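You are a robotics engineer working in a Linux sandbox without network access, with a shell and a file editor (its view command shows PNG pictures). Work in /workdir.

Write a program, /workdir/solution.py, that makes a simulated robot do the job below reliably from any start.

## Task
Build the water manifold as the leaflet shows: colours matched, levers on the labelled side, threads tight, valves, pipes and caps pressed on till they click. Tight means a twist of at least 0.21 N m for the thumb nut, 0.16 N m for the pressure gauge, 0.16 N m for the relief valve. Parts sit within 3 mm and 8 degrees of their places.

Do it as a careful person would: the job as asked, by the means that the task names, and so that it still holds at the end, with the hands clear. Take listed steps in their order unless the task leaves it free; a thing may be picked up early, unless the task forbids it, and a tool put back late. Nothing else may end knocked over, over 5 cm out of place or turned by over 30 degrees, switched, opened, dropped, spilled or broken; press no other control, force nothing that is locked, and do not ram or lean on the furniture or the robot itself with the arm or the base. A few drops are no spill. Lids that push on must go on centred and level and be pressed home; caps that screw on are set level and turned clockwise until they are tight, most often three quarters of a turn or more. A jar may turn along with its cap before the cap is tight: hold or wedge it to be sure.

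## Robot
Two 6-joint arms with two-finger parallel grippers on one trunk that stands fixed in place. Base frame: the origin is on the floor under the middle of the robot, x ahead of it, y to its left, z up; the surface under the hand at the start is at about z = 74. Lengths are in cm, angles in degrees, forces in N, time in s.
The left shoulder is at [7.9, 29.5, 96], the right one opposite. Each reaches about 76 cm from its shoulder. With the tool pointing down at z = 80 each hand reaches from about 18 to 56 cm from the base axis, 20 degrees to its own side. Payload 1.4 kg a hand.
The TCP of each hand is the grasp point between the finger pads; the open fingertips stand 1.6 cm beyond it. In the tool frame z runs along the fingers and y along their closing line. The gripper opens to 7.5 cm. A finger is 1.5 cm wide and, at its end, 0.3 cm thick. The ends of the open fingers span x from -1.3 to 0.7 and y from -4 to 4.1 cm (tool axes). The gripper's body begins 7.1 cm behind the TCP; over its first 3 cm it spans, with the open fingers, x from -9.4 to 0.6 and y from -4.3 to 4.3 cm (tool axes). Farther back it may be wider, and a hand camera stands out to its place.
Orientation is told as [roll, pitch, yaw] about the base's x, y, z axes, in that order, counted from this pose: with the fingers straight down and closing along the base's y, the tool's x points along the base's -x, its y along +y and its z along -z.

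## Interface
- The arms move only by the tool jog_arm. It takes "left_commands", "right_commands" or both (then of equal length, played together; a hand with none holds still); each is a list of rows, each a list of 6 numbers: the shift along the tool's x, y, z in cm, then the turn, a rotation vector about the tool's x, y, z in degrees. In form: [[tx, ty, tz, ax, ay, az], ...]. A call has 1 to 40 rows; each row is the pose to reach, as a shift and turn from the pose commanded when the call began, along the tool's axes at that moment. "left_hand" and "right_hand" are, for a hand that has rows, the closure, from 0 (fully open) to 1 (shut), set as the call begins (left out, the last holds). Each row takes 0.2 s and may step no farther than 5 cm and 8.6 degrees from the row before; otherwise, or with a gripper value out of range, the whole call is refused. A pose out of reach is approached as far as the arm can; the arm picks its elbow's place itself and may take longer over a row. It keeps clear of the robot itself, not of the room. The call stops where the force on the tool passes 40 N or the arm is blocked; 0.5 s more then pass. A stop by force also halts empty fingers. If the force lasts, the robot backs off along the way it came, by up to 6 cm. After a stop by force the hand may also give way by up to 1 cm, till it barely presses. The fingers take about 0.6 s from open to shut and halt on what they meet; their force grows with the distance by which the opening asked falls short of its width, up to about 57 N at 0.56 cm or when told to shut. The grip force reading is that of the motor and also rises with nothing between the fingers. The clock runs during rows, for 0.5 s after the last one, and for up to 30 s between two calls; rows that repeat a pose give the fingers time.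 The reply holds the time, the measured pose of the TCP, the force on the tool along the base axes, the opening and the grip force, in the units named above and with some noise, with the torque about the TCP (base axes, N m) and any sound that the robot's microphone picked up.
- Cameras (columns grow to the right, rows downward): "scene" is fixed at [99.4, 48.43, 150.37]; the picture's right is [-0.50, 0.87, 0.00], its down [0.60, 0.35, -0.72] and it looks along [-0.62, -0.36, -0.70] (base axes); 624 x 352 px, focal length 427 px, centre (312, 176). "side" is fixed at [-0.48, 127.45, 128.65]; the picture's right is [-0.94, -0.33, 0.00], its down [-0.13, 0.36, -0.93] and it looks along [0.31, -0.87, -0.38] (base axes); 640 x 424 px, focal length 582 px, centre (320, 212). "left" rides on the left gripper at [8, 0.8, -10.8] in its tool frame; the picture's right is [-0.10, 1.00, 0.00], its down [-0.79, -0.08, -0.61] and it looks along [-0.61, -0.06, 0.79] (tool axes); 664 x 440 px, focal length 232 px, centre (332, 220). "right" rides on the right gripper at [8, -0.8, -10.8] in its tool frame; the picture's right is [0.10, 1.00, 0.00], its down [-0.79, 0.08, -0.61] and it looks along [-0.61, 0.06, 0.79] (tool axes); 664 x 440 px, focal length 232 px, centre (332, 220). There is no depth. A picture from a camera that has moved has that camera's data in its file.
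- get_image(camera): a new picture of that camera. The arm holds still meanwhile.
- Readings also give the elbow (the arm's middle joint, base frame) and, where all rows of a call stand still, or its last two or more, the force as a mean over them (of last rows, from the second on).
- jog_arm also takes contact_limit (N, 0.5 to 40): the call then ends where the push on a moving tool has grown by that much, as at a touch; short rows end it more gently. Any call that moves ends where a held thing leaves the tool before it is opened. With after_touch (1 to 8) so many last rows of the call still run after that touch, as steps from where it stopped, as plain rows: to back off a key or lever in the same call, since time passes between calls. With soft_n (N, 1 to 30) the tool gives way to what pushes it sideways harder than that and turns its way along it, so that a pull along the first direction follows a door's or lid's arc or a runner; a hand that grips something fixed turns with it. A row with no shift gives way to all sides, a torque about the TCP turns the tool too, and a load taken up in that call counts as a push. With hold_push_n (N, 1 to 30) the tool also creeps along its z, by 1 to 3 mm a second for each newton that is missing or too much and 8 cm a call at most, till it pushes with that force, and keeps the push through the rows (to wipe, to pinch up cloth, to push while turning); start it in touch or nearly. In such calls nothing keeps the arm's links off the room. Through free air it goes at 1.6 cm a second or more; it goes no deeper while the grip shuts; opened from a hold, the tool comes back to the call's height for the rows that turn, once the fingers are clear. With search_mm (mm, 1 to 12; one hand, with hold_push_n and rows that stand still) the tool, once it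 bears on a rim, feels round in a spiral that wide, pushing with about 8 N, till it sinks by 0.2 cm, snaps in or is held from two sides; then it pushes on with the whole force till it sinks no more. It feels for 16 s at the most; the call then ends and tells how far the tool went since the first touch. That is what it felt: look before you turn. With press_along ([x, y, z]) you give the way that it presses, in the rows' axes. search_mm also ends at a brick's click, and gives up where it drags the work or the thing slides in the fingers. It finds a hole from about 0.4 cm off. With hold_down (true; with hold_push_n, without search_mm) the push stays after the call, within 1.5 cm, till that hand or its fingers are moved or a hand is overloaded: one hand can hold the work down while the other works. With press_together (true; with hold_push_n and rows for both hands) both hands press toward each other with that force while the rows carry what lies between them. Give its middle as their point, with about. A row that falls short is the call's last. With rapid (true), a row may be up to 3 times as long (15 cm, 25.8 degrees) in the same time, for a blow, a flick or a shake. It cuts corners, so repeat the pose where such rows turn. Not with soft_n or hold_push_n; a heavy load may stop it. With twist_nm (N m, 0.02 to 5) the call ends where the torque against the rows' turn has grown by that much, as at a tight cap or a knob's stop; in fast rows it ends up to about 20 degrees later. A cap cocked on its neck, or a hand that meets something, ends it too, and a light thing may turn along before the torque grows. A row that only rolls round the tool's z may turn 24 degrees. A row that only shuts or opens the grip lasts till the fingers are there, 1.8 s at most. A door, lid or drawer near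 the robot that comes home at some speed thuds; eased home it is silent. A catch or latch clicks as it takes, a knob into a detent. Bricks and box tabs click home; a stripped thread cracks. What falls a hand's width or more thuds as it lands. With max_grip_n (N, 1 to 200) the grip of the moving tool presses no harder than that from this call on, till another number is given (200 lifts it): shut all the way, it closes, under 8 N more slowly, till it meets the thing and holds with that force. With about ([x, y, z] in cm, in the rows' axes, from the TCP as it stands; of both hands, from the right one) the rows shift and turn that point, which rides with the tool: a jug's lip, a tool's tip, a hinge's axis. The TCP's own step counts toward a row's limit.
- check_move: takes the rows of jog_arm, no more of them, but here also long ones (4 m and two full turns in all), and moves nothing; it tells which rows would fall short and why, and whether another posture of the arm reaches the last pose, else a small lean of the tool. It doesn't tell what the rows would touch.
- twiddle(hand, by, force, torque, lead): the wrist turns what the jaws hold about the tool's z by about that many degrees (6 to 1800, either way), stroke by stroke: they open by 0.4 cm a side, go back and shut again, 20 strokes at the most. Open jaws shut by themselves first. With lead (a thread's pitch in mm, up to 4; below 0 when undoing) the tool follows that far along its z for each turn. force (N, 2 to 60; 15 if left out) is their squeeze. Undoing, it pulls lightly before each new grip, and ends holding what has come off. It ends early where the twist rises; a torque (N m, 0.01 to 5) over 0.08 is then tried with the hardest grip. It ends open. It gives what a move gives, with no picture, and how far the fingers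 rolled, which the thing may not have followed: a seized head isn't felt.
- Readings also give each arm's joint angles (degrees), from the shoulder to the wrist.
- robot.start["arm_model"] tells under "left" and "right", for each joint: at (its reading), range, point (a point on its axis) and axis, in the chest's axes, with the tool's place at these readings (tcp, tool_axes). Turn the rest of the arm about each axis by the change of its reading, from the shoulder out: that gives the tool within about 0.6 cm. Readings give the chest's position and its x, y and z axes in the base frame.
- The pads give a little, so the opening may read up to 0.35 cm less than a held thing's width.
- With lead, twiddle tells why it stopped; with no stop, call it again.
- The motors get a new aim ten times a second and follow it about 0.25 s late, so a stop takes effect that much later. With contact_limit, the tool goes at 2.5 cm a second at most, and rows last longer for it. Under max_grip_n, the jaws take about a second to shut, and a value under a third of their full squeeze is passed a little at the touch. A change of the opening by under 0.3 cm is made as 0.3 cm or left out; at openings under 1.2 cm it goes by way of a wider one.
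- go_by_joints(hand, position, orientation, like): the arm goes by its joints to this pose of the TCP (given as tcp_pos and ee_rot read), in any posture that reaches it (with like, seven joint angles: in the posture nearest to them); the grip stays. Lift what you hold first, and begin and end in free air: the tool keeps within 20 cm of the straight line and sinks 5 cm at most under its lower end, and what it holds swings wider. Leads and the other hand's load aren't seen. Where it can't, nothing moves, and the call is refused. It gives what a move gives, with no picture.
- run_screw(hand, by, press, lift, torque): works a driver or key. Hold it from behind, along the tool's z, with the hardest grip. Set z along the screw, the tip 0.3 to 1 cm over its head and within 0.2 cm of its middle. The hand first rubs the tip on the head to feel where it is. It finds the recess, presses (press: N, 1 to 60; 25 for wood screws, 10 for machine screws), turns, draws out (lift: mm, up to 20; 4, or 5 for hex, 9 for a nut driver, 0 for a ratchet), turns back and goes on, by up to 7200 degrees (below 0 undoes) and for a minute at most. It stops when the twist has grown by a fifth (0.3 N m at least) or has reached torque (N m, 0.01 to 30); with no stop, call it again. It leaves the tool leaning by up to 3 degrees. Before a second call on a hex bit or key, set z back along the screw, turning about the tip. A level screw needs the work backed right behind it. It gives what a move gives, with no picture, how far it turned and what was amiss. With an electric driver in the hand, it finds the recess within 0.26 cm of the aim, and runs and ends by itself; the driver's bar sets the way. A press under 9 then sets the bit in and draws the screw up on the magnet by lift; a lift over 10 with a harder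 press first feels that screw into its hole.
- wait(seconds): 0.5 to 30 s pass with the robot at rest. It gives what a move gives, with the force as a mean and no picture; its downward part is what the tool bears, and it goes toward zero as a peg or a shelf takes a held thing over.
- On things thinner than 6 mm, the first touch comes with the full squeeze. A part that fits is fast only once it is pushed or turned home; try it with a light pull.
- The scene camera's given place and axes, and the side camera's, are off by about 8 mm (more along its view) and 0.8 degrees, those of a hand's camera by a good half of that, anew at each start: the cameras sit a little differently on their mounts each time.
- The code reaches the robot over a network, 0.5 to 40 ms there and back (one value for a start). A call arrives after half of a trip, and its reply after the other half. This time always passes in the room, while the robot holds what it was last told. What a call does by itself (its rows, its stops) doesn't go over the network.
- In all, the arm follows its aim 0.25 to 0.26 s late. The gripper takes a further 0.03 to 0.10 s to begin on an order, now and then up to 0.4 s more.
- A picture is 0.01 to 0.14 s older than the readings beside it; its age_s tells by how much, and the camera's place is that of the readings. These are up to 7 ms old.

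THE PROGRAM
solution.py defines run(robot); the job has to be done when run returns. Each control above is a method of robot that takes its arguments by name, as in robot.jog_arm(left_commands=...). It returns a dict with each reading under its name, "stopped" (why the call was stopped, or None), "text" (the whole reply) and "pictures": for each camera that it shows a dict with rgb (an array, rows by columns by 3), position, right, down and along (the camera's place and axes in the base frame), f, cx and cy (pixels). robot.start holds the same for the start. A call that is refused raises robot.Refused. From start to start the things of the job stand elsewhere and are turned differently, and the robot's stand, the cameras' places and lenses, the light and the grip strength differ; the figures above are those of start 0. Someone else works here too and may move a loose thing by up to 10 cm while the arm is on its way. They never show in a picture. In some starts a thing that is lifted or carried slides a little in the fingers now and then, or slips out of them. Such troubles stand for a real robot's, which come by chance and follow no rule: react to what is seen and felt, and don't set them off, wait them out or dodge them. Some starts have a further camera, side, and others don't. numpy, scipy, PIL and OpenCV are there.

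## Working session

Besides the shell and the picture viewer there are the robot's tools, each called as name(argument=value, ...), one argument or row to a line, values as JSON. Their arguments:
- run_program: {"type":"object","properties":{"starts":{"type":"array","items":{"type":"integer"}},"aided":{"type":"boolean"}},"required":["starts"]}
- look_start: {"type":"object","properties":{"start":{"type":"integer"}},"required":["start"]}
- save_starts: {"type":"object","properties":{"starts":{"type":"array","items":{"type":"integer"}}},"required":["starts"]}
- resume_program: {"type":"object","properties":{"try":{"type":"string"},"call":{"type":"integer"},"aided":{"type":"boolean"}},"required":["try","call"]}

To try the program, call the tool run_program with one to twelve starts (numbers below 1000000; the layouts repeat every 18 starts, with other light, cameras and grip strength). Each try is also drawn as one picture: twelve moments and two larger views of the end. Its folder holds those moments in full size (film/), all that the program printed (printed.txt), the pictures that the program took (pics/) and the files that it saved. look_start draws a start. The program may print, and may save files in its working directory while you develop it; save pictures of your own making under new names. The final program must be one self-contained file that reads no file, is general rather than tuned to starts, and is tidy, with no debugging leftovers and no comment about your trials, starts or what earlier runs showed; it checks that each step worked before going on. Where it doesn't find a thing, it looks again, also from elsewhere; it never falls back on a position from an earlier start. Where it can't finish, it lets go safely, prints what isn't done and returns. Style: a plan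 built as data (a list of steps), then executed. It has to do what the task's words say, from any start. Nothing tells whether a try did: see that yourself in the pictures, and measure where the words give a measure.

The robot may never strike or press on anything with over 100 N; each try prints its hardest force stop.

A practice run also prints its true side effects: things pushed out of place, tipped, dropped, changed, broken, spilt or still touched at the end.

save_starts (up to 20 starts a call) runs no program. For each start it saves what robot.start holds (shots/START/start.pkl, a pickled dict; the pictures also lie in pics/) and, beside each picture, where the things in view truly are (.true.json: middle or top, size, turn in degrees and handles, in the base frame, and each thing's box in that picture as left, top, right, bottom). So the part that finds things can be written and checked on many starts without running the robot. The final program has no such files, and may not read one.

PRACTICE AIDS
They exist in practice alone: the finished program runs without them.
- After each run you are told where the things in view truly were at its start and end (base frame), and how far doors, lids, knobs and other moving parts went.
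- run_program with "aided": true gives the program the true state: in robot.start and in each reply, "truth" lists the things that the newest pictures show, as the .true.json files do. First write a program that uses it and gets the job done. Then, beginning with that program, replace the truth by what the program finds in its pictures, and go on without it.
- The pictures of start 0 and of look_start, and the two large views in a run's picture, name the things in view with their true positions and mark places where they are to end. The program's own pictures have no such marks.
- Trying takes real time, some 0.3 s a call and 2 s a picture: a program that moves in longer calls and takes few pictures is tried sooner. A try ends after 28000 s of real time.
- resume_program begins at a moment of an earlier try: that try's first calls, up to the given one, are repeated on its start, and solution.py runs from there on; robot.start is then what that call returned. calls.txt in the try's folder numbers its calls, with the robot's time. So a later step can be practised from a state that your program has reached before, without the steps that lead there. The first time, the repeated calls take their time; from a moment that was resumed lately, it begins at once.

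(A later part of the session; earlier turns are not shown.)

View /workdir/tmp/b.png

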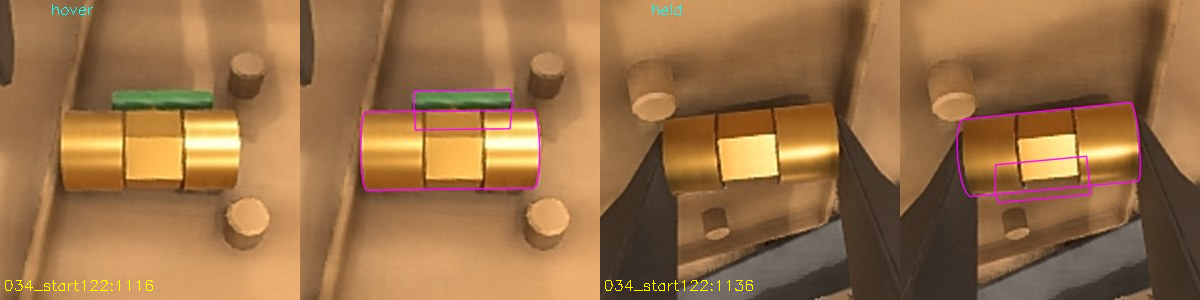

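```bash
cd /workdir && cat src/60_world.py; sed -n 1,80p show.py
```

```text
# ---------------------------------------------------------------- calibration on the fingers and the plate

def table_map(shot, image, height, origin, shape, cell):
    """An image's values on a level grid; rows run along x, columns along y. Unseen cells are NaN."""
    xs, ys = np.meshgrid(*(origin[k] + cell * np.arange(shape[k]) for k in (0, 1)), indexing="ij")
    points = np.dstack([xs, ys, np.full(shape, height)])
    return np.where(shot.shows(points), shot.sample(image, shot.project(points)), np.nan)


def on_table(frame):
    return pose([*frame[:2, 3], TABLE], about(Z, heading(frame)))


def search_plate(shot):
    """The plate's rough pose from one picture, or None."""
    origin, cell = np.array([10.0, -50.0]), 0.5
    grey = np.nan_to_num(table_map(shot, shot.odds(GREY), TABLE + PLATE_TOP, origin, (120, 200), cell) - 0.5)
    xs, ys = np.meshgrid(*[cell * np.arange(-42, 43)] * 2, indexing="ij")
    best = (0.3, None)
    for yaw in np.arange(-90, 90, 3) * DEG:
        across, along = xs * math.cos(yaw) + ys * math.sin(yaw), ys * math.cos(yaw) - xs * math.sin(yaw)
        out = np.maximum(abs(across) - PLATE_WIDTH / 2, abs(along) - PLATE_LENGTH / 2)
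        kernel = (out < 0) / (out < 0).sum() - ((out > 0) & (out < 2)) / ((out > 0) & (out < 2)).sum()
        score = cv2.filter2D(grey, -1, kernel, borderType=cv2.BORDER_CONSTANT)
        if score.max() > best[0]:
            cells = np.array(np.unravel_index(score.argmax(), score.shape))
            best = (score.max(), pose([*(origin + cell * cells), TABLE], turn(yaw * Z)))
    return best[1]


def sight_plate(arm, shot, plate):
    """Fits the plate to a picture, both from where it should be and from where it seems to be.

    Gives a fit with what it tells of the camera's pose, or None if too little of the outline shows for that.
    """
    spread = arm.calibration.uncertainty(shot.told[0], shot.camera)
    doubt = 4 * math.sqrt(np.trace(spread[:3, :3]) + np.trace(spread[3:, 3:]) / 400) * shot.focal
    reaches = [reach for reach in (25, 16, 10, 6) if reach < doubt] + [6, 4, 2.5, 1.5]
    fits = [refine([shot], PLATE, plate, carried(4 * spread, shot.origin, plate[:3, 3]), (), reaches, 5)]
    if (guess := search_plate(shot)) is not None:
        fits.append(refine([shot], PLATE, guess, spreads(4, 3, 2, 2), (), (16, 10, 6, 4, 2.5, 1.5), 5))
    for fit in fits:
        spread = carried(np.linalg.inv(fit.information + 1e-3 * np.eye(6)), fit.frame[:3, 3], shot.origin)
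        log('  plate view', fit.hits, fit.total, np.sqrt(np.diag(spread)[3:]))
        if fit.hits > max(30, 0.85 * fits[-1].hits) and fit.share > 0.5 and np.trace(spread[3:, 3:]) < 1.5:
            fit.information = np.linalg.inv(spread)
            return fit
    return None


def sight_fingers(arm, shots):
    """Finds the camera's true place on the hand from the outline of the open fingers."""
    solids = [Solid(apply(frame, solid.corners), BLACK)
              for _, frame in hand_bodies(arm.width)[:2] for solid in FINGER[:2]]
    hilts = [(FINGER[2:], frame) for _, frame in hand_bodies(arm.width)[:2]]
    views = [copy.copy(shot) for shot in shots]
    for view in views:
        view.camera, view.hand = arm.told_lens, []
    points, _, normals, _ = outline(views[0], solids, np.eye(4), hilts, 3.0)
    normals, points = normals[points[:, 0] > -1.5], points[points[:, 0] > -1.5]
    light = np.mean([np.log(cv2.GaussianBlur(view.rgb[..., 0].astype(np.float32), (0, 0), 1) + 10) for view in views], 0)
    best = (-np.inf, None)
    for depth in np.arange(-2.4, 2.5, 0.15):
        shifts = (lattice(0.08, 25) + depth * Z) @ arm.told_lens[:3, :3].T
        pixels = views[0].project(points + shifts[:, None])
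        outer, inner = (Shot.sample(light, pixels + side * normals) for side in (2, -2))
        scores = np.clip(outer - inner, -0.2, 0.6).mean(1)
        if scores.max() > best[0]:
            best = (scores.max(), shifts[scores.argmax()])
    shift = best[1]
    spread = carried(spreads(0.3, 0.3, 0.4, 0.4), arm.told_lens[:3, 3], np.zeros(3))
    fit = refine(views, solids, pose(shift), spread, hilts, (8, 6, 4, 2.5, 1.5))
    log('fingers', round(fit.share, 2), tw(np.eye(4), fit.frame))
    if fit.share < 0.4:
        raise Trouble(f"the {arm.side} camera does not show its fingers clearly")
    arm.lens = inverse(fit.frame) @ arm.told_lens


def plate_information(shot, plate, rim):
    """About how much these points of the plate's rim would tell of the camera's pose."""
    pixels = shot.project(rim)
    ends = abs(apply(inverse(plate), rim)[:, 1]) > PLATE_LENGTH / 2 - 0.1
    slopes = []
    for axis, use in ((plate[:3, 1], np.ones(len(rim), bool)), (plate[:3, 0], ends)):
        normals = unit((shot.project(rim + 0.1 * axis) - pixels) @ [[0, -1], [1, 0]])
        slopes.append(edge_misses(pose(shot.origin), shot, (rim - shot.origin)[use], pixels[use], normals[use])[1])
    slopes = np.vstack(slopes)
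    return 4 * slopes.T @ slopes


def telling_view(arm, plate, shot, random):
    """The pose, among many that show the plate well, that adds most to the arm's calibration."""
    count = 1500
    targets = apply(plate, np.c_[random.uniform(-4, 4, count), random.uniform(-10, 10, count), np.zeros(count)])
    tools, rays = arm.aimed(targets, random.uniform(19, 30, count), random.uniform(-100, 100, count) * DEG,
                            random.uniform(-40, 15, count) * DEG, random.uniform(-30, 30, count) * DEG, -20 * DEG)
    joints = arm.solve(tools)
    rim = apply(plate, [(x * PLATE_WIDTH / 2, y * PLATE_LENGTH / 2, PLATE_TOP)
                        for x in (-1, 1) for y in np.linspace(-1, 1, 8)])
    view, costs = copy.copy(shot), np.full(count, 50.0)
    for k in np.flatnonzero((arm.chain.margin(joints) > 4 * DEG) & (rays[:, 2] < -0.8))[:150]:
        view.camera = tools[k] @ arm.lens
        seen = view.shows(rim)
        if seen.sum() >= 11 and seen[[0, 7, 8, 15]].sum() >= 3:
            spread = arm.calibration.uncertainty(joints[k], view.camera)
            gain = spread @ plate_information(view, plate, rim[seen])
            costs[k] = -np.linalg.slogdet(np.eye(6) + gain)[1]
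    return arm.first_free(tools, costs)


def calibrate(arm, scene, views=9):
    """Looks at the plate from many postures till the arm knows where its camera and fingers are."""
    random, shots, anchored = np.random.default_rng(0), [], scene.plate is not None
    for x, y, yaw in [(27, 12, -10), (24, 20, 0), (30, 0, -20), (32, 25, -30), (22, 5, 10)]:
        arm.travel(tool_pose((x, y * arm.sign, 96), yaw * arm.sign * DEG, -10 * DEG))
        shots.append(arm.look())
        guess = search_plate(shots[-1])
        fit = None if guess is None else refine(shots[-1:], PLATE, guess, spreads(3, 3, 2, 1.5), (), (16, 10, 6, 3), 5)
        if fit and fit.share > 0.5:
            break
    else:
        raise Trouble("the mounting plate is nowhere to be seen")
    for tries_left in range(2 * views, -1, -1):
        shot = shots[-1]
        sighting = sight_plate(arm, shot, scene.plate if anchored else fit.frame)
        if not anchored:
            scene.plate, anchored = on_table((sighting or fit).frame), sighting is not None
            scene.leaflet = leaflet_at(scene.plate @ pose(15.5 * X), 10)
        if sighting:
            arm.calibration.learn(shot.told, scene.plate @ inverse(sighting.frame) @ shot.camera, sighting.information)
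            scene.trunk = arm.calibration.foot
        if arm.calibration.agreeing >= (views if tries_left else views - 3):
            return sight_fingers(arm, shots)
        arm.travel(telling_view(arm, scene.plate, shot, random))
        shots.append(arm.look())
    raise Trouble(f"the {arm.side} camera could not be calibrated on the plate")


def place_trunk(arms, scene):
    """Puts the robot's own body into the scene, between the two arms' feet."""
    told = np.array([arm.chain.points[0] for arm in arms])
    true = np.array([apply(arm.calibration.foot, arm.chain.points[0]) for arm in arms])
    rotation = about(Z, angle_about(Z, told[0] - told[1], true[0] - true[1]))
    scene.trunk = pose((true.mean(0) - rotation @ told.mean(0)) * [1, 1, 0], rotation)


def park(arm):
    """Takes the hand out of the way, high up at the arm's own side."""
    place = arm.calibration.foot @ tool_pose((27, 42 * arm.sign, 98), 20 * arm.sign * DEG)
    if size(twist_between(arm.tool, place)) > 3:
        arm.travel(place, None if arm.held else OPEN)


# ---------------------------------------------------------------- keeping track of the table

def well_shown(shot, scene, places):
    """Which places of the table a picture shows from near enough and from above."""
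    towards = places - shot.origin
    distance = np.linalg.norm(towards, axis=1)
    good = shot.shows(places) & shot.shows(places + 4 * Z) & (distance < 36) & (towards[:, 2] < -0.62 * distance)
    blocked = cast([(TRUNK, scene.trunk), *scene.leaflet], shot.origin, unit(towards[good] + 2 * Z))[0]
    good[good] = blocked > distance[good]
    return good


def scan(arm, scene, places, random, times=2, most=9):
    """Takes pictures till nearly all places have been shown so many times."""
    needs, shots = np.full(len(places), float(times)), []
    view = arm.look()
    while len(shots) < most and needs.sum() > 0.015 * len(places):
        count = 1200
        targets = random.choice(places, count, p=needs / needs.sum())
        tools, _ = arm.aimed(targets, random.uniform(22, 30, count), random.uniform(-110, 110, count) * DEG,
                             random.uniform(-40, 20, count) * DEG, random.uniform(-25, 25, count) * DEG)
        gains = np.zeros(count)
        for k in np.flatnonzero((arm.margin(tools) > 4 * DEG) & (tools[:, 2, 3] > TABLE + 11))[:160]:
            view.camera = tools[k] @ arm.lens
            gains[k] = needs ** 2 @ well_shown(view, scene, places)
        if gains.max() < 0.01 * len(places):
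            break
        arm.travel(arm.first_free(tools, -10 * gains / gains.max()), OPEN)
        shots.append(arm.look())
        needs = np.maximum(needs - well_shown(shots[-1], scene, places), 0)
    return shots


def table_places(scene):
    """Places on the table, all round the plate, at which loose parts may lie."""
    places = apply(scene.plate, np.c_[tuple(combinations(np.arange(-22, 19, 2.0), np.arange(-56, 57, 2.0), [0]))])
    (stand,), foot = scene.leaflet[0]
    behind = stand.distance(apply(inverse(foot), places + Z)) < 0
    return places[~behind & (apply(inverse(scene.trunk), places)[:, 0] > 14)]


def leaflet_at(frame, spare):
    """The room that the leaflet's stand takes behind the middle of its foot edge, with some to spare."""
    half = LEAFLET_WIDTH / 2 + spare
    return [([Solid([(LEAFLET_SLOPE * z + depth, y, z) for z in (0, LEAFLET_HEIGHT + spare) for y in (-half, half)
                     for depth in (-min(spare, 3.5), 25)], WHITE)], frame)]


def search_leaflet(shots, scene):
    """The pose of the leaflet's foot edge, where the table's wood ends behind the plate; None if it is not seen."""
    cell, shape = 0.5, (70, 170)
    origin = scene.plate[:2, 3] + [0, -42]
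    maps = np.array([table_map(shot, shot.odds(WOOD), TABLE, origin, shape, cell) - 0.5 for shot in shots])
    wood = np.nansum(maps, 0) / (np.isfinite(maps).sum(0) + 0.5)
    xs, ys = np.meshgrid(*[cell * np.arange(-52, 53)] * 2, indexing="ij")
    best = (0.4, None)
    for yaw in heading(scene.plate) + np.arange(-20, 21) * DEG:
        across = xs * math.cos(yaw) + ys * math.sin(yaw)
        out = np.maximum(-across, abs(ys * math.cos(yaw) - xs * math.sin(yaw)) - LEAFLET_WIDTH / 2)
        inside, around = (out < 0) & (across < 2), (out > 0) & (out < 2) & (across < 2)
        score = cv2.filter2D(wood, -1, around / around.sum() - inside / inside.sum(), borderType=cv2.BORDER_CONSTANT)
        if score.max() > best[0]:
            cells = np.array(np.unravel_index(score.argmax(), score.shape))
            best = (score.max(), pose([*(origin + cell * cells), TABLE], about(Z, yaw)))
    log('leaflet', round(best[0], 2), None if best[1] is None else tw(np.eye(4), inverse(scene.plate) @ best[1]))
    return best[1]


def search_tray(shots, scene, side):
    """The pose of the tray on one side of the plate, from the shade along its rim; None if there is none."""
    cell, shape = 0.25, (220, 240)
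    origin = scene.plate[:2, 3] + [-30, 35 * side - 30]
    ridges = []
    for shot in shots:
        light = np.log(cv2.GaussianBlur(shot.rgb[..., 0].astype(np.float32), (0, 0), 0.8) + 10)
        flat = table_map(shot, light, TABLE + 0.6, origin, shape, cell)
        ridges.append([np.clip(ndimage.uniform_filter1d(np.nan_to_num(flat), 9, axis) - flat, 0, 0.15)
                       + 0 * ndimage.correlate1d(flat, np.ones(9), axis) for axis in (0, 1)])
    ridges = np.nansum(ridges, 0) / (np.isfinite(ridges).sum(0) + 0.5)
    xs, ys = np.meshgrid(*[cell * np.arange(-72, 73)] * 2, indexing="ij")
    best = (0.025, None)
    for yaw in heading(scene.plate) + np.arange(-12, 12.5, 1.5) * DEG:
        across = abs(xs * math.cos(yaw) + ys * math.sin(yaw)) - TRAY_LENGTH / 2 + 0.25
        along = abs(ys * math.cos(yaw) - xs * math.sin(yaw)) - TRAY_WIDTH / 2 + 0.25
        kernels = [np.exp(-(a / 0.45) ** 2) * (b < 0) for a, b in ((across, along), (along, across))]
        score = sum(cv2.filter2D(ridge, -1, kernel / kernel.sum() / 2, borderType=cv2.BORDER_CONSTANT)
                    for ridge, kernel in zip(ridges, kernels))
        if score.max() > best[0]:
            cells = np.array(np.unravel_index(score.argmax(), score.shape))
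            best = (score.max(), pose([*(origin + cell * cells), TABLE], about(Z, yaw)))
    return best[1]


"""draw model outlines on shots"""
from sol import *
import dev
def draw(shot,bodies,scale=1,colour=(255,0,255),names=None):
    im=cv2.resize(shot.rgb,None,fx=scale,fy=scale,interpolation=cv2.INTER_CUBIC)
    for k,(solids,F) in enumerate(bodies):
        c=apply(F,solids[0].centre)
        if (c-shot.origin)@shot.camera[:3,2]<2: continue
        for s in solids:
            h=cv2.convexHull((shot.project(apply(F,s.corners))*scale*8-4).astype(np.int32))
            cv2.polylines(im,[h],True,colour,1,cv2.LINE_AA,3)
        if names: 
            u,v=shot.project(c)*scale
            if abs(u)<5000 and abs(v)<5000: cv2.putText(im,names[k],(int(u)+8,int(v)-8),0,.4,(0,255,255),1,cv2.LINE_AA)
    return im
def zoom(shot,bodies,p,half=4,out=330,colour=(255,0,255)):
    im,pj=dev.crop(shot.camera,shot.rgb,p,half,out,shot.focal)
    for solids,F in bodies:
        for s in solids:
            P=apply(F,s.corners)
            if ((P-shot.origin)@unit(p-shot.origin)).min()<2: continue
            h=cv2.convexHull((pj(P)*8).astype(np.int32)); cv2.polylines(im,[h],True,colour,1,cv2.LINE_AA,3)
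    return im
```

```bash
cd /workdir && grep -n "checkpoint\|TROUBLE\|!!" runs/034_start124/dbg.txt | cut -d: -f2- | cut -c1-150 | head -70; W=190 ./lg 034_start124 0 130 | grep -v "plate view" | head -30
```

```text
[120] checkpoint prepared real 339 cpu 35
[120] checkpoint == spacer at the inlet end sim 180.1
[165] checkpoint == spacer at the far end sim 243.9
[207] checkpoint == bar sim 290.6
[253] checkpoint == thumb nut at the inlet end sim 343.4
[384]    !! left stopped in row 8 (left hand): the torque grew by the amount asked; the commanded pose is now the measured one  [ 3.4  0.7 -0.3]
[399] checkpoint == thumb nut at the far end sim 656.5
[434] TROUBLE thumb nut at the far end the thumb nut is not where it was 
[434] checkpoint == thumb nut at the far end sim 710.5
[643]    !! right stopped in row 8 (right hand): the torque grew by the amount asked; the commanded pose is now the measured one  [-1.1  0.4 -0.6]
[656] checkpoint == pressure gauge sim 1095.1
[718] TROUBLE pressure gauge the fingers lost the pressure gauge 
[721] checkpoint == pressure gauge sim 1177.9
[762]    !! left stopped in row 23 (left hand): the torque grew by the amount asked; the commanded pose is now the measured one  [-2.1  1.8 -0.8]
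[775] checkpoint == relief valve sim 1305.6
[788] TROUBLE relief valve the fingers do not get down to the relief valve 
[790] checkpoint == relief valve sim 1328.4
[1028] TROUBLE relief valve the relief valve does not find its way in 
[1050] checkpoint == relief valve sim 1600.3
[1095] TROUBLE relief valve the fingers lost the relief valve 
[1098] checkpoint == relief valve sim 1674.4
[1104] TROUBLE relief valve the relief valve is not where it was 
[1104] checkpoint == relief valve sim 1683.1
[1207] TROUBLE relief valve the fingers lost the relief valve 
[1210] checkpoint == relief valve sim 1811.2
[1217] TROUBLE relief valve the relief valve is not where it was 
[1217] checkpoint == relief valve sim 1825.5
[1462]    !! left None heard: thud [1.4 0.2 0.7]
[1463] TROUBLE relief valve the fingers lost the relief valve 
[1466] checkpoint == relief valve sim 2164.8
[1473] TROUBLE relief valve the relief valve is not where it was 
[1473] checkpoint == relief valve sim 2179.3
[1639] TROUBLE relief valve the fingers lost the relief valve 
[1642] checkpoint == relief valve sim 2371.7
[1648] TROUBLE relief valve the relief valve is not where it was 
[1648] checkpoint == relief valve sim 2376.9
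[1790]    !! right stopped in row 14 (right hand): the torque grew by the amount asked; the commanded pose is now the measured one  [-0.7  0.2 -0.6]
[1804] checkpoint == valve 1 sim 2633.8
[1922] checkpoint == valve 2 sim 2796.2
[1987] checkpoint == valve 3 sim 2878.6
[2041] checkpoint == valve 4 sim 2939.0
[2098]    !! left stopped in row 26 (left hand): the held thing left the tool; the commanded pose is now the measured one  [1.  1.  1.3]
[2098] TROUBLE valve 4 the green lever valve slipped out of the left hand 
[2100] checkpoint == valve 4 sim 3023.1
[2148]    !! right stopped in row 5 (right hand): the held thing left the tool; the commanded pose is now the measured one  [-0.5 -1.1 -0.1]
[2148] TROUBLE valve 4 the green lever valve slipped out of the right hand 
[2150] checkpoint == valve 4 sim 3103.9
[2348] checkpoint == lever check at valve 1 sim 3328.2
[2351] checkpoint == lever check at valve 2 sim 3332.6
[2354] checkpoint == lever check at valve 3 sim 3335.3
[2357] checkpoint == lever check at valve 4 sim 3338.6
[2360] checkpoint == pipe 1 sim 3341.7
[2372]    !! right stopped in row 2 (right hand): the held thing left the tool; the commanded pose is now the measured one  [-0.4  0.7 -2.8]
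[2372] TROUBLE pipe 1 the blue pipe slipped out of the right hand 
[2374] checkpoint == pipe 1 sim 3362.2
[2412] TROUBLE pipe 1 the fingers do not get down to the blue pipe 
[2414] checkpoint == pipe 1 sim 3420.0
[2540] checkpoint == pipe 2 sim 3568.5
[32] fingers 0.75 [-0.08 0.03 0.11 0.12 0.67 -0.38]
[60] fingers 0.67 [-0.15 -0.12 -0.07 0.38 0.13 0.21]
[120] leaflet 0.8 [0. 0. 4. 15.47 -3.61 0. ]
[120] found manifold bar [24.15 -0.28 76.21] 1.0 0.6 0.78
[120] found pressure gauge [23.98 -41.23 76.9 ] 1.0 0.76 0.72
[120] found red pipe [30.99 -41.3 75.3 ] 0.03 0.95 0.9
[120] found relief valve [24.28 -35.53 75.85] 0.11 0.92 0.81
[120] found green lever valve [51.27 34.84 75.31] 0.0 0.76 0.79
[120] found white lever valve [42.72 22.73 77.04] 1.0 0.77 0.91
[120] found red lever valve [42.93 42.01 77.04] 1.0 0.81 0.81
[120] found white pipe [43.77 -25.48 77.94] 1.0 0.88 0.87
[120] found blue lever valve [45.19 35.89 75.64] -0.0 0.69 0.62
[120] found test cap [36.07 -25.31 75.58] 1.0 0.85 0.99
[120] found test cap [36.19 -36.54 75.52] 1.0 0.9 0.97
[120] found blue pipe [43.72 -30.91 77.82] 1.0 0.84 0.84
[120] found test cap [24.83 -25.36 75.47] 1.0 0.83 0.99
[120] found test cap [31.9 -51.05 75.11] 1.0 0.72 0.99
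[120] found green pipe [43.66 -36.5 77.97] 1.0 0.91 0.82
[120] found thumb nut [34.54 33.23 75.28] 1.0 0.82 0.9
[120] found thumb nut [24.38 28.34 75.21] 1.0 0.76 0.92
[120] found spacer sleeve [36.13 40.17 75.59] 1.0 0.82 0.98
[120] found spacer sleeve [35.01 46.53 75.22] 1.0 0.7 0.99
[120] survey 18 missing [] trays {1: array([-0. , -5.75, 32.5 ]), -1: array([-0. , -5.25, -32.5 ])}
[120] checkpoint prepared real 339 cpu 35
[120] checkpoint == spacer at the inlet end sim 180.1
[120] carry spacer sleeve [36.13 40.17 75.59] 1.0 l w2.17 -5>-5
[124] track spacer sleeve 0.87 0.95 56 [0.02 0.01 -0. 0.06 0.06 0.02]
[124] track spacer sleeve 0.87 0.95 56 [0.02 0.01 -0. 0.06 0.06 0.01]
[127] track spacer sleeve 0.83 0.95 118 [0.04 -0.01 -0. -0.02 -0.01 0.06]
[127] track spacer sleeve 0.83 0.96 119 [0.04 -0.01 -0. -0.01 -0.01 0.06]
```

View /workdir/runs/034_start124/film.png

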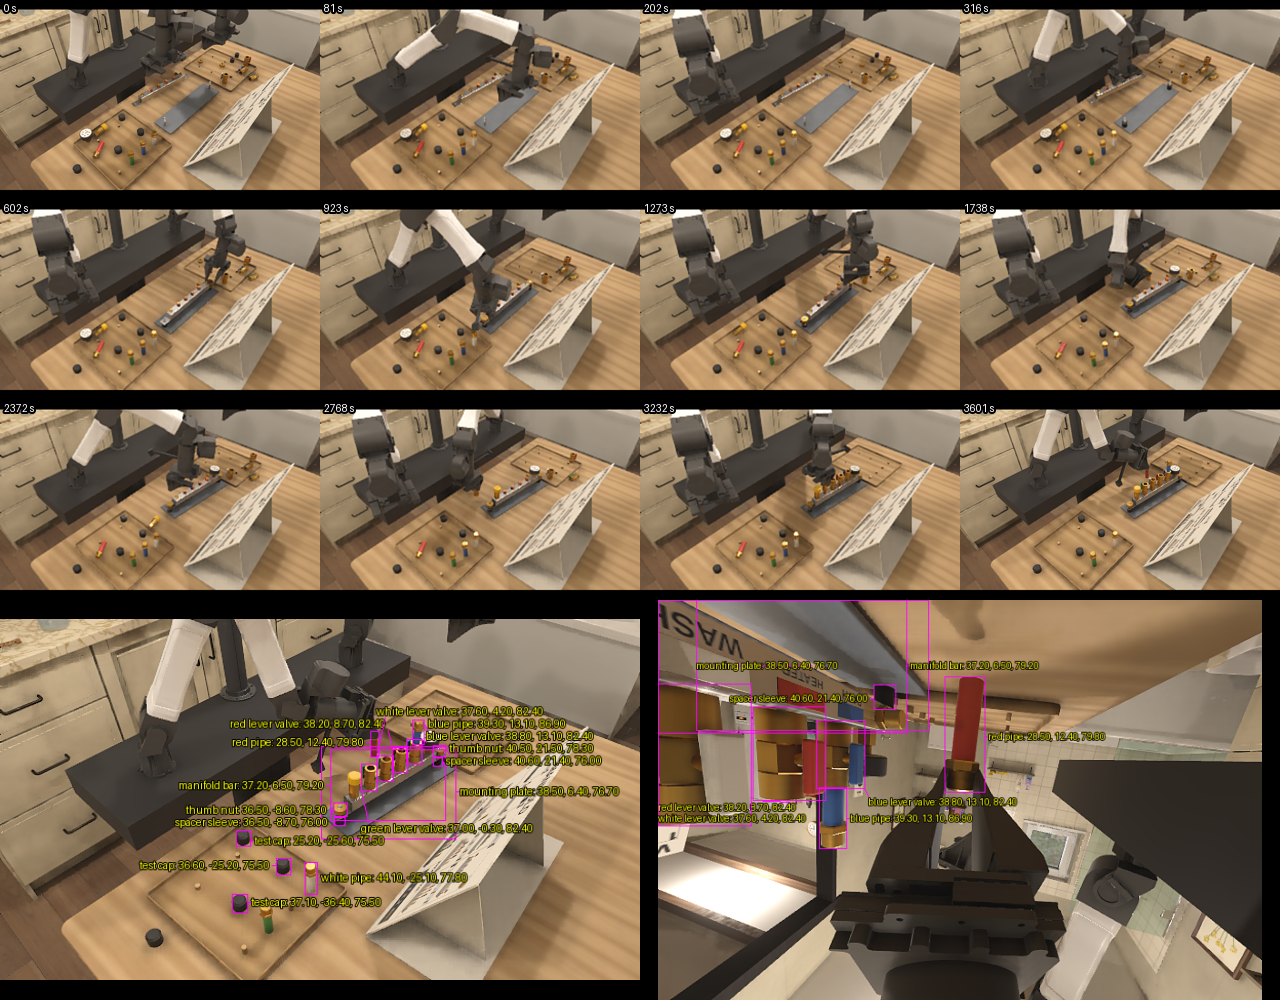

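```bash
cd /workdir && cat src/85_joints.py
```

```text
# ---------------------------------------------------------------- making parts fast

@dataclass
class Loose:
    """A part that slides down over a stud and lies there.

    Its foot meets its mate at the rise above its seat, and it has found its way once it is lower by the entry.
    It then sinks till it stands proud of its seat by no more than a certain height.
    """
    rise: float
    entry: float
    spins, felt, hop, proud = 0, False, (0.6,), np.inf

    def strain(self, arm, tools, point):
        """What it costs the arm to make the part fast from each of these poses."""
        return np.zeros(tools.shape[:-2])

    def fasten(self, arm, descent, fresh):
        """Gives whether the part is fast. One that is fresh on its mate may be left for a better grasp."""
        descent.sink(1.1)
        return descent.height < 0.4


@dataclass
class Bridging(Loose):
    """A part that goes over two studs at once, so that neither end may stay up."""
    felt, proud = True, 1.2

    def fasten(self, arm, descent, fresh):
        descent.sink(1.1)
        return descent.height < self.proud


@dataclass
class Threaded(Loose):
    """A part that is screwed down, stroke by stroke, till it takes a twist in N m. The pace is the turn of a row."""
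    pitch: float
    turns: float
    twist: float
    pace: float
    spins, felt = 3, True

    def strain(self, arm, tools, point):
        return 4.5 * np.clip((leaning(tools) - 22 * DEG) / (20 * DEG), 0, 1)

    def fasten(self, arm, descent, fresh):
        if fresh and leaning(arm.tool) > 45 * DEG:
            return False
        screw, stops = Screw(arm, self, descent.height), 0
        if not fresh:
            screw.regrip()
            if screw.tighten():
                return True
        while screw.turned < 2 * math.pi * (self.turns + 3) and stops < 8:
            stopped_at = screw.stroke()
            screw.regrip()
            if stopped_at is not None:
                if screw.tighten():
                    return True
                stops += 1
                screw.last = max(stopped_at - 6 * DEG, screw.first + 35 * DEG)
                screw.regrip()
        return False


class Screw:
    """Turns the held part clockwise about its own upright axis, however the hand leans."""

    def __init__(self, arm, thread, height):
        self.arm, self.thread, self.height = arm, thread, max(height, 0.0)
        self.axis = arm.load[:3, 3]
        self.home = pose(self.axis, about(Z, heading(arm.load))) @ inverse(arm.hold)
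        self.turned, self.angle, self.trim, self.frictions = 0.0, 0.0, 0.0, [0.08]
        _, self.first, self.last, self.opening = max(self.strokes(margin) for margin in (0.85, 0.65, 0.5))
        arm.line(self.home)
        log('  screw from', round(self.first / DEG), 'to', round(self.last / DEG), 'opening', round(self.opening, 2), 'height', round(self.height, 2))

    def strokes(self, margin):
        """The worth, the ends and the opening of the longest stroke with the fingers so far from the part."""
        arm, angles = self.arm, np.arange(-50, 101, 5) * DEG
        obstacles, opening = arm.scene.obstacles(arm.held), arm.width + 2 * margin
        joints = arm.solve(shifted(self.tool(angles), -self.height * Z))
        free = np.array([arm.chain.margin(each) > 2 * DEG and obstacles.gap(arm.balls_at(each, opening), 0.4) > 0.3
                         and arm.own_gap(each, opening) > 0.1 for each in joints])
        runs, middle = ndimage.label(free)[0], abs(angles - 20 * DEG).argmin()
        if not free[middle]:
            return -margin, 5 * DEG, 40 * DEG, opening
        first, last = angles[runs == runs[middle]][[0, -1]]
        return (last - first) * margin ** 0.3, min(first, last - 35 * DEG), last, opening

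    def tool(self, angle):
        sunk = min(self.thread.pitch * self.turned / (2 * math.pi), self.height)
        return shifted(swing(about(Z, -angle), self.axis) @ self.home, -sunk * Z)

    def turn_to(self, angle, pace=8 * DEG, width=None, **options):
        """Turns the hand; where the fingers are to move, it waits for them first."""
        arm = self.arm
        angles = np.linspace(self.angle, angle, int(abs(angle - self.angle) / pace) + 2)
        joints = arm.solve(shifted(self.tool(angles), self.trim * Z))
        if not np.isfinite(joints).all():
            raise Trouble(f"the {arm.side} arm cannot turn the {arm.held.kind.name}")
        poses = list(arm.chain.forward(joints)[0])
        reply = arm.play(poses[1:] if width is None else [arm.command, *poses], width, **options)
        self.angle = -twist_between(self.home, arm.tool)[2] if reply["stopped"] else angle
        if arm.emptied:
            raise Trouble(f"the fingers lost the {arm.held.kind.name}")
        return reply

    def stroke(self):
        """Shuts the fingers and turns. Gives the angle at which a twist has stopped that, if one has."""
        start = self.angle
        reply = self.turn_to(self.last, self.thread.pace, 0.0, twist_nm=self.thread.twist + 0.09)
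        self.turned += max(self.angle - start, 0)
        log('    stroke', round(self.turned / DEG), tw(self.tool(self.angle), self.arm.tool), self.arm.moment, self.arm.width, force(self.arm), reply["stopped"] and round(self.angle / DEG), truth(self.arm))
        if reply["stopped"]:
            return self.angle
        self.frictions.append(min(abs(self.arm.moment[2]), 0.2))
        return None

    def regrip(self):
        """Opens the fingers and turns them back to where the strokes begin; that is sooner once they meet something."""
        if self.turn_to(self.first, width=self.opening, twist_nm=0.4 + max(self.arm.moment[2], 0))["stopped"]:
            log('    regrip stopped', round(self.angle / DEG), self.arm.moment)
            self.first = np.clip(self.angle + 8 * DEG, self.first, self.last - 35 * DEG)
            self.turn_to(self.first, width=self.opening)
        self.trim = np.clip(self.trim + 0.6 * (self.tool(self.first) - self.arm.tool)[2, 3], -0.6, 0.6)

    def tighten(self):
        """Shuts the fingers and turns on in small steps. Gives whether it is the part itself that bears the twist."""
        twists, friction = [0.0, 0.0], np.median(self.frictions)
        self.turn_to(self.first, width=0.0)
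        while self.angle < self.first + 25 * DEG and min(twists[-2:]) < self.thread.twist + 0.15:
            self.turn_to(self.angle + (1.5 if twists[-1] > 0.1 else 2.5) * DEG)
            twists.append(self.arm.moment[2] - friction)
        self.turned += self.angle - self.first
        log('    tighten', np.array(twists[2:]), 'friction', friction, tw(self.tool(self.angle), self.arm.tool), truth(self.arm))
        return min(twists[-2:]) > self.thread.twist + 0.07


@dataclass
class Snapped(Loose):
    """A part that is pressed on till it clicks. It is lifted clear between the places that it feels at."""
    felt, hop = True, (1.5, 1.5)

    def strain(self, arm, tools, point):
        most = arm.chain.most_push(arm.solve(tools), apply(inverse(arm.calibration.foot), point))
        return 4.5 * np.clip((40 - most) / 20, 0, 1) ** 1.5

    def fasten(self, arm, descent, fresh):
        part, press, push = arm.held, Press(arm, descent), 3.0
        log('  most push', round(press.most))
        if fresh and press.most < 18:
            return part.clicked
        while not part.clicked and push < press.most:
            push = min(push + 2.5, press.most)
            if press.bear(push)["stopped"]:
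                return part.clicked
        for push in (min(push + 2, press.most), 0.6 * push, 0.25 * push, 0):
            if press.bear(push)["stopped"]:
                break
        return part.clicked


@dataclass
class Socketed(Snapped):
    """A long part that is pressed into a socket. It would tip in fingers that lean much."""
    proud = 0.6

    def strain(self, arm, tools, point):
        return super().strain(arm, tools, point) + 12 * np.clip((leaning(tools) - 30 * DEG) / (12 * DEG), 0, 1)


class Press:
    """Pushes the held part straight down. The soft joints are each set ahead by what their share of the push needs."""

    def __init__(self, arm, descent):
        self.arm, self.descent, self.trim, self.bend = arm, descent, np.zeros(3), np.zeros(6)
        self.upright = pose(arm.load[:3, 3], about(Z, heading(arm.load)))
        self.point = apply(inverse(arm.calibration.foot), arm.load[:3, 3])
        self.most = min(arm.chain.most_push(arm.joints, self.point), 42.0)

    @property
    def actual(self):
        """The part's pose, allowing for the bend that the motors do not tell."""
        return self.arm.tool_at(self.arm.joints - self.bend) @ self.arm.hold

    def bear(self, push):
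        arm, actual = self.arm, self.actual
        self.upright[2, 3] = actual[2, 3]
        self.trim = 0.85 * self.trim + np.clip(0.5 * twist_between(actual, self.upright)[:3], -DEG, DEG)
        torques = push * arm.chain.levers(arm.joints, self.point)
        self.bend = 0.62 * arm.calibration.give * torques
        joints = arm.reach(nudged(self.upright, np.r_[self.trim, 0, 0, 0]) @ inverse(arm.hold))
        joints = joints + self.descent.sag + self.bend + torques / Chain.STIFFNESS
        reply = arm.play(arm.path(arm.chain.forward(joints)[0], 2.0))
        log('    press', round(push), tw(self.descent.seat, self.actual), 'trim', self.trim / DEG, force(arm), arm.moment, reply["stopped"], heard(reply), truth(arm))
        if arm.emptied:
            raise Trouble(f"the fingers lost the {arm.held.kind.name}")
        return reply
```

```bash
cd /workdir && W=170 ./lg 034_start124 399 790 "track\|rivals" | awk '/stroke/{c++; if(c>3 && c%6) next} !/stroke/{c=0} {print}' | head -110
```

```text
[399] inspect [46, 42, 26] 67 [-0.27 -0.63 0. -0.05 0.02 -0. ] T(0.0 15.2 3.5 t0 y-14)
[399] checkpoint == thumb nut at the far end sim 656.5
[399] carry thumb nut [24.4 28.36 75.2 ] 1.0 l w2.72 0>0 stop[29. 8.]u
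[409] down [-0.12 0.06 -0.2 0.01 -0.06 0.02] open 4.61 F[0. -0. 1.]
[410] shut 2.67 2.72 [0. -0.02 0.06 0.03 -0.04 0.05]
[414] held 45 1.0 [0.03 0.06 -0.11 -0.04 -0. 0. ] | other 46 [0.01 -14.5 -0.05 -0.42 0. 0.18] 2.67
[417] held 45 1.0 [0.03 0.02 -0.14 -0. -0. 0. ] | other 46 [-0.01 -8.84 0.04 -0.26 0. 0.16] 2.67
[421] step [0. 0.] [-0.2 0. -0.01 -0.05 -0.01 0.63] push -0.44 F[-0. -0. -0.] T(-11.2 9.1 0.7 t0 y135)
[422] step [0. 0.] [-0.27 -0.06 -0.04 -0. -0.03 0.37] push 0.04 F[-2. 1. 2.] T(-11.2 9.1 0.4 t0 y135)
[423] step [0. 0.] [-0.21 0.01 -0.04 0.05 0.02 0.03] push -0.04 F[-1. 2. 1.] T(-11.2 9.1 0.1 t0 y135)
[424] step [0. 0.] [-0.28 -0.06 -0.01 0.09 -0.02 -0.08] push 0.15 F[-1. 0. 2.] T(-11.1 9.1 0.0 t0 y135)
[425] step [0. 0.] [-0.28 -0.06 0.08 0.08 -0.02 -0.1 ] push 0.43 F[0. -1. 4.] T(-11.1 9.1 0.0 t0 y135)
[426] sink [-0.28 -0.06 -0.02 0.06 -0.03 -0.09] push 0.51 F[-1. 1. 4.] T(-11.1 9.1 0.0 t0 y135)
[427] sink [-0.2 0.01 -0.02 0.05 -0.05 -0.09] push 0.5 F[-1. 1. 4.] T(-11.1 9.1 0.0 t0 y135)
[430] carry thumb nut [29.38 7.49 74.8 ] 1.0 r w2.72 -20>-20
[434] TROUBLE thumb nut at the far end the thumb nut is not where it was 
[434] checkpoint == thumb nut at the far end sim 710.5
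[434] back out 4 [0. 0. 1.] -3.25
[456] found thumb nut [27.55 -0.62 74.78] 1.0 0.39 0.67
[456] survey 5 missing [] trays {1: array([-0. , -5.75, 32.5 ]), -1: array([-0. , -5.25, -32.5 ])}
[456] carry thumb nut [27.55 -0.62 74.8 ] 1.0 r w2.72 -20>-20
[472] down [-0.02 -0.09 -0.12 0.01 -0.08 0.01] open 5.41 F[1. 2. -1.]
[473] shut 2.65 2.72 [-0.02 -0.09 -0.12 0.01 -0.08 0.01]
[477] held 52 0.96 [-0.02 -0.26 0.2 -0.07 0.01 -0.08] | other 52 [-0.05 -0.42 0.19 -0.08 0.01 -0.08] 2.65
[480] held 50 0.91 [0.05 0.06 0.1 0. -0. -0.01] | other 17 [0.04 14.77 -0.07 0.23 -0. -0.08] 2.65
[480] mount 125 171 [-0.35 0.18 0.36 0.18 0.16 -0.03]
[484] held 40 0.74 [-0.05 0.14 0.15 -0.01 -0. -0. ] | other 10 [0.01 25.38 -0.02 0.5 0.01 -0.25] 2.65
[484] mount 127 184 [-0.36 0.23 0.4 0.16 0.14 -0. ]
[492] step [0. 0.] [0.07 -0.11 0.35 0.06 0.04 3.01] push -0.21 F[-6. -2. 0.] T(0.3 -15.1 6.4 t1 y159)
[493] step [0. 0.] [0.42 -0.59 0.3 0.19 0.14 2.86] push -0.06 F[0. 0. -0.] T(0.4 -15.0 6.2 t0 y159)
[494] step [0. 0.] [0.4 -0.5 0.34 -0.04 0.06 2.54] push -0.02 F[-0. 1. 0.] T(0.2 -15.1 5.9 t0 y159)
[495] step [0. 0.] [0.43 -0.59 0.35 0.04 0.07 2.36] push 0.12 F[1. 1. 1.] T(0.3 -15.1 5.7 t0 y159)
[496] step [0. 0.] [0.43 -0.59 0.35 -0. 0.02 2.11] push 0.05 F[0. 0. 1.] T(0.2 -15.1 5.5 t0 y159)
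[497] step [0. 0.] [0.43 -0.59 0.35 0.01 0.03 2.09] push 0.33 F[-0. 0. 3.] T(0.2 -15.1 5.5 t0 y159)
[498] step [0. 0.] [0.62 -0.53 0.25 0.01 0.02 2.07] push 0.61 F[-1. 1. 5.] T(0.2 -15.2 5.5 t0 y159)
[499] step [0. 0.] [0.62 -0.53 0.25 0.02 0.01 2.06] push 0.69 F[-3. 0. 6.] T(0.2 -15.1 5.5 t0 y159)
[500] step [0. 0.] [0.62 -0.53 0.24 0.02 0.01 2.07] push 0.71 F[1. -1. 5.] T(0.2 -15.1 5.5 t0 y159)
[501] step [0. 0.] [0.62 -0.53 0.22 0.02 0.01 2.07] push 0.7 F[1. 0. 5.] T(0.2 -15.1 5.5 t0 y159)
[502] step [0. 0.] [0.62 -0.53 0.22 0.02 0.01 2.07] push 0.7 F[1. 0. 6.] T(0.2 -15.1 5.5 t0 y159)
[503] step [-0.04 -0.02] [0.65 -0.62 0.22 0.01 -0. 2.04] push 0.67 F[2. 0. 6.] T(0.2 -15.1 5.5 t0 y159)
[504] step [0.02 -0.06] [0.74 -0.59 0.22 0.02 -0.02 2.06] push 0.72 F[-1. 0. 4.] T(0.2 -15.2 5.5 t0 y159)
[505] step [0.08 -0.01] [0.84 -0.56 0.12 0.01 -0.01 2.05] push 0.69 F[0. 1. 6.] T(0.2 -15.2 5.5 t0 y159)
[506] step [0.07 0.07] [0.84 -0.56 0.12 0.02 -0.01 2.04] push 0.69 F[1. 0. 8.] T(0.2 -15.2 5.5 t0 y159)
[507] step [-0.01 0.11] [0.84 -0.56 0.06 0.01 -0.01 2.05] push 0.71 F[1. -0. 5.] T(0.2 -15.2 5.5 t0 y159)
[508] step [-0.09 0.08] [0.84 -0.56 0.1 0.01 0. 2.07] push 0.72 F[2. 0. 5.] T(0.2 -15.1 5.5 t0 y159)
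[509] step [-0.13 0.01] [0.86 -0.65 0.06 0.01 0. 2.06] push 0.69 F[1. 1. 6.] T(0.2 -15.1 5.5 t1 y159)
[510] step [-0.11 -0.08] [0.92 -0.82 0.1 -0. 0.03 2.06] push 0.7 F[1. -0. 7.] T(0.2 -15.1 5.5 t1 y159)
[511] step [-0.05 -0.13] [0.92 -0.83 0.12 -0. 0.01 2.07] push 0.71 F[0. 0. 7.] T(0.2 -15.1 5.5 t1 y159)
[512] step [0.03 -0.15] [1.02 -0.8 0.22 -0.01 0.01 2.08] push 0.71 F[3. 0. 6.] T(0.2 -15.1 5.5 t1 y159)
[513] step [0.11 -0.12] [1.12 -0.77 0.21 0.01 -0.03 2.07] push 0.69 F[-0. -0. 6.] T(0.2 -15.1 5.5 t1 y159)
[514] step [0.16 -0.05] [1.14 -0.85 0.16 0.02 -0.03 2.08] push 0.71 F[1. 2. 5.] T(0.2 -15.1 5.5 t1 y159)
[515] step [0.17 0.04] [1.12 -0.77 0.31 0.01 -0.03 2.06] push 0.68 F[-2. -0. 5.] T(0.2 -15.2 5.5 t1 y159)
[516] step [0.14 0.12] [1.12 -0.77 0.21 0.02 -0.03 2.06] push 0.7 F[-4. -1. 5.] T(0.2 -15.2 5.5 t1 y159)
[517] step [0.07 0.17] [1.11 -0.77 0.16 0.05 -0.02 2.04] push 0.68 F[-4. -1. 7.] T(0.3 -15.1 5.5 t1 y159)
[518] step [-0.01 0.19] [1.05 -0.59 0.06 0.05 0.05 2.04] push 0.7 F[-6. -4. 5.] T(0.3 -15.1 5.5 t1 y159)
[519] step [-0.09 0.18] [1.05 -0.59 -0.04 0.05 0.05 2.06] push 0.72 F[-1. -1. 4.] T(0.3 -15.1 5.5 t1 y159)
[520] step [-0.16 0.13] [0.95 -0.62 -0.04 0.05 0.07 2.07] push 0.71 F[1. -1. 5.] T(0.3 -15.1 5.5 t1 y159)
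[521] step [-0.2 0.05] [0.88 -0.73 -0.07 0.05 0.07 2.07] push 0.7 F[3. -0. 6.] T(0.3 -15.1 5.5 t1 y159)
[522] step [-0.21 -0.03] [1.05 -1.27 -0.06 0.03 0.08 2.07] push 0.7 F[2. -0. 7.] T(0.3 -15.1 5.5 t1 y159)
[523] step [-0.19 -0.11] [1.13 -1.53 -0.15 0.03 0.07 2.07] push 0.71 F[4. -0. 6.] T(0.3 -15.1 5.5 t2 y159)
[524] step [-0.14 -0.18] [1.28 -1.98 0.08 -0.02 0.06 2.07] push 0.7 F[3. -0. 7.] T(0.2 -15.1 5.5 t2 y159)
[525] step [-0.06 -0.22] [1.35 -2.15 0.33 -0.04 0.05 2.08] push 0.71 F[2. 0. 5.] T(0.2 -15.1 5.4 t2 y159)
[526] step [0.02 -0.23] [1.46 -2.12 0.43 -0.07 -0.06 2.09] push 0.71 F[4. 2. 2.] T(0.1 -15.2 5.4 t2 y160)
[527] step [0.1 -0.22] [1.33 -1.39 0.28 -0.41 -0.35 2.06] push 0.66 F[-2. -0. 4.] T(-0.2 -15.5 5.4 t1 y159)
[528] step [0.17 -0.17] [1.21 -1.04 0.31 -0.41 -0.34 2.05] push 0.69 F[-2. -0. 5.] T(-0.2 -15.5 5.5 t1 y159)
[529] step [0.23 -0.1 ] [1.13 -0.77 0.38 -0.36 -0.32 2.03] push 0.67 F[-4. -1. 5.] T(-0.1 -15.5 5.5 t1 y159)
[530] step [0.25 -0.02] [0.95 -0.24 0.05 -0.23 -0.27 2.03] push 0.7 F[-3. -2. 7.] T(0.0 -15.5 5.5 t1 y159)
[531] step [0.25 0.06] [0.98 -0.32 -0.04 0.06 -0.16 2.05] push 0.72 F[-2. -2. 6.] T(0.3 -15.4 5.5 t1 y159)
[532] step [0.22 0.14] [0.82 -0.17 0.02 0.08 0.06 2.03] push 0.69 F[-4. -2. 4.] T(0.3 -15.1 5.5 t0 y160)
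[533] step [0.17 0.21] [0.84 -0.26 -0.11 0.28 0.19 2.03] push 0.7 F[1. 0. 5.] T(0.5 -15.0 5.5 t0 y160)
[534] step [0.1 0.25] [0.84 -0.26 -0.11 0.26 0.21 2. ] push 0.67 F[0. -1. 8.] T(0.5 -15.0 5.5 t0 y159)
[535] step [0.02 0.28] [0.76 -0.37 -0.24 0.28 0.23 2.01] push 0.71 F[-1. -2. 7.] T(0.5 -15.0 5.5 t0 y159)
[536] step [-0.07 0.27] [0.72 -0.58 -0.3 0.24 0.29 2.03] push 0.72 F[2. -0. 6.] T(0.5 -14.9 5.5 t0 y159)
[537] step [-0.15 0.24] [0.72 -1.26 -0.22 0.22 0.28 2.02] push 0.7 F[3. -1. 7.] T(0.5 -14.9 5.5 t1 y159)
[538] step [-0.22 0.19] [0.89 -1.8 -0.19 0.23 0.28 2.07] push 0.75 F[3. -1. 6.] T(0.5 -14.9 5.5 t2 y159)
[539] step [-0.27 0.12] [1.22 -2.48 -0.11 0.21 0.3 2.09] push 0.73 F[4. 0. 6.] T(0.5 -15.0 5.5 t2 y159)
[540] step [-0.29 0.04] [1.23 -2.48 0.1 0.06 0.25 2.05] push 0.66 F[4. 1. 5.] T(0.3 -15.0 5.4 t2 y160)
[541] step [-0.3 -0.04] [1.27 -2.57 0.28 -0.19 0.16 2.04] push 0.69 F[3. 0. 7.] T(0.1 -15.1 5.4 t3 y160)
[542] step [-0.28 -0.13] [1.21 -2.69 0.49 -0.37 0.02 1.64] push 0.3 F[0. 2. -0.] T(-0.1 -15.2 5.0 t3 y160)
[543] step [-0.23 -0.2 ] [1.32 -2.66 0.58 -0.35 -0.07 1.17] push 0.22 F[1. 1. 2.] T(-0.1 -15.2 4.5 t3 y160)
[544] sink [1.26 -2.18 0.54 -0.26 -0. 0.76] push 0.39 F[-2. 0. 2.] T(0.0 -15.2 4.2 t0 y162)
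[545] sink [1.14 -1.83 0.33 -0.24 0. 0.72] push 0.76 F[-3. -1. 5.] T(0.0 -15.2 4.2 t0 y162)
[546] sink [0.99 -1.39 0.33 -0.24 -0. 0.71] push 0.79 F[-3. -1. 5.] T(0.0 -15.2 4.2 t0 y162)
[547] sink [0.88 -1.03 0.26 -0.21 -0.05 0.71] push 0.79 F[-4. -0. 5.] T(0.0 -15.2 4.2 t0 y163)
[547] is in? [0.88 -1.03 0.26 -0.21 -0.05 0.71]
[548] screw from -10 to 40 opening 4.35 height 0.71
[549] stroke 40 [0.31 0.3 0.45 0.02 -0.01 0.03] [-0.04 -0.14 0.04] 2.62 F[2. 1. 2.] None T(0.0 -15.2 4.2 t0 y125)
[551] stroke 90 [0.15 0.16 0.49 0.06 -0. -0.16] [-0.08 -0.06 0.12] 2.65 F[2. 1. -0.] None T(0.0 -15.2 4.2 t0 y76)
[553] stroke 140 [0.15 0.16 0.49 0.07 -0.03 -0.01] [-0.13 0.03 0.06] 2.67 F[2. 1. 1.] None T(0.0 -15.2 4.2 t0 y26)
[559] stroke 290 [-0.22 0.31 0.59 0.04 -0.07 -0. ] [-0.11 -0.29 0.04] 2.65 F[2. 2. 1.] None T(0.0 -15.2 4.1 t0 y-122)
[571] stroke 590 [0. 0.32 0.62 -0.04 -0.08 0.03] [-0.03 0.07 0.1 ] 2.52 F[4. 2. 1.] None T(0.0 -15.2 4.0 t0 y-48)
[583] stroke 890 [-0.19 0.4 0.32 -0.06 -0.08 -0.03] [0.19 -0.11 0.13] 2.52 F[4. 0. -0.] None T(-0.1 -15.2 3.9 t0 y42)
[595] stroke 1190 [-0.28 0.44 0.32 -0.07 -0.13 0. ] [-0.07 0.37 0.07] 2.52 F[6. 2. 0.] None T(0.0 -15.2 3.9 t0 y132)
[607] stroke 1490 [-0.19 0.4 0.22 -0.12 -0.17 0.04] [0.01 0.15 0.09] 2.52 F[-1. -1. 2.] None T(0.0 -15.2 3.8 t0 y-138)
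[619] stroke 1790 [-0.24 0.52 0.35 -0.12 -0.18 0.09] [-0.01 0. 0.11] 2.52 F[2. 0. 2.] None T(0.0 -15.2 3.7 t0 y-48)
[631] stroke 2090 [-0.14 0.48 0.35 -0.16 -0.27 -0.07] [0.05 -0.32 0.08] 2.52 F[2. 0. 0.] None T(-0.1 -15.2 3.6 t0 y42)
[643] !! right stopped in row 8 (right hand): the torque grew by the amount asked [-1.1 0.4 -0.6]
[643] stroke 2374 [-0.31 0.13 -0. -0.17 -0.25 -0.1 ] [0.06 0.1 -0.19] 2.5 F[-1. 0. -1.] 24 T(-0.1 -15.2 3.5 t0 y149)
[651] tighten [-0.55 -0.09 0.18 0.27 0.38 0.44] friction 0.08 [0.48 -0.26 4.42 -0.09 0.12 0.17] T(0.0 -15.2 3.5 t0 y132)
[656] inspect [57, 22, 18] 69 [1.06 0.28 -0. 0. -0.01 0.09] T(0.0 -15.2 3.5 t0 y132)
[656] checkpoint == pressure gauge sim 1095.1
[656] carry pressure gauge [23.98 -41.23 76.9 ] 1.0 r w4.55 -20>-20
[666] down [-0.07 -0. -0.02 0.02 -0.07 -0.02] open 6.36 F[0. -0. -0.]
[667] shut 4.5 4.55 [-0.2 0.04 -0.07 0.03 -0.08 -0. ]
[671] held 5 0.03 [0.01 0. 0.01 -0.01 0. -0. ] | other 109 [-0.06 1.51 0.1 0.55 0.01 1.71] 4.4
[674] held 112 0.69 [-0.19 -0.39 0.24 -0.04 0.02 0.04] | other 113 [-0.2 -1.55 -0.01 -0.13 0.02 0.12] 4.4
[674] mount 167 256 [-0.44 0.83 0.09 0.13 -0.1 -0.08]
[679] held 102 0.63 [-0.05 -0.06 -0.03 -0.01 0. 0.02] | other 61 [-0.12 7.93 -0.01 0.44 0.02 0.09] 4.4
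[679] mount 173 259 [-0.52 0.68 0.07 0.1 -0.04 -0.03]
[681] step [0. 0.] [-0.01 0.41 0.33 -0.02 -0.05 1.66] push -0.42 F[1. 2. -1.] 
```

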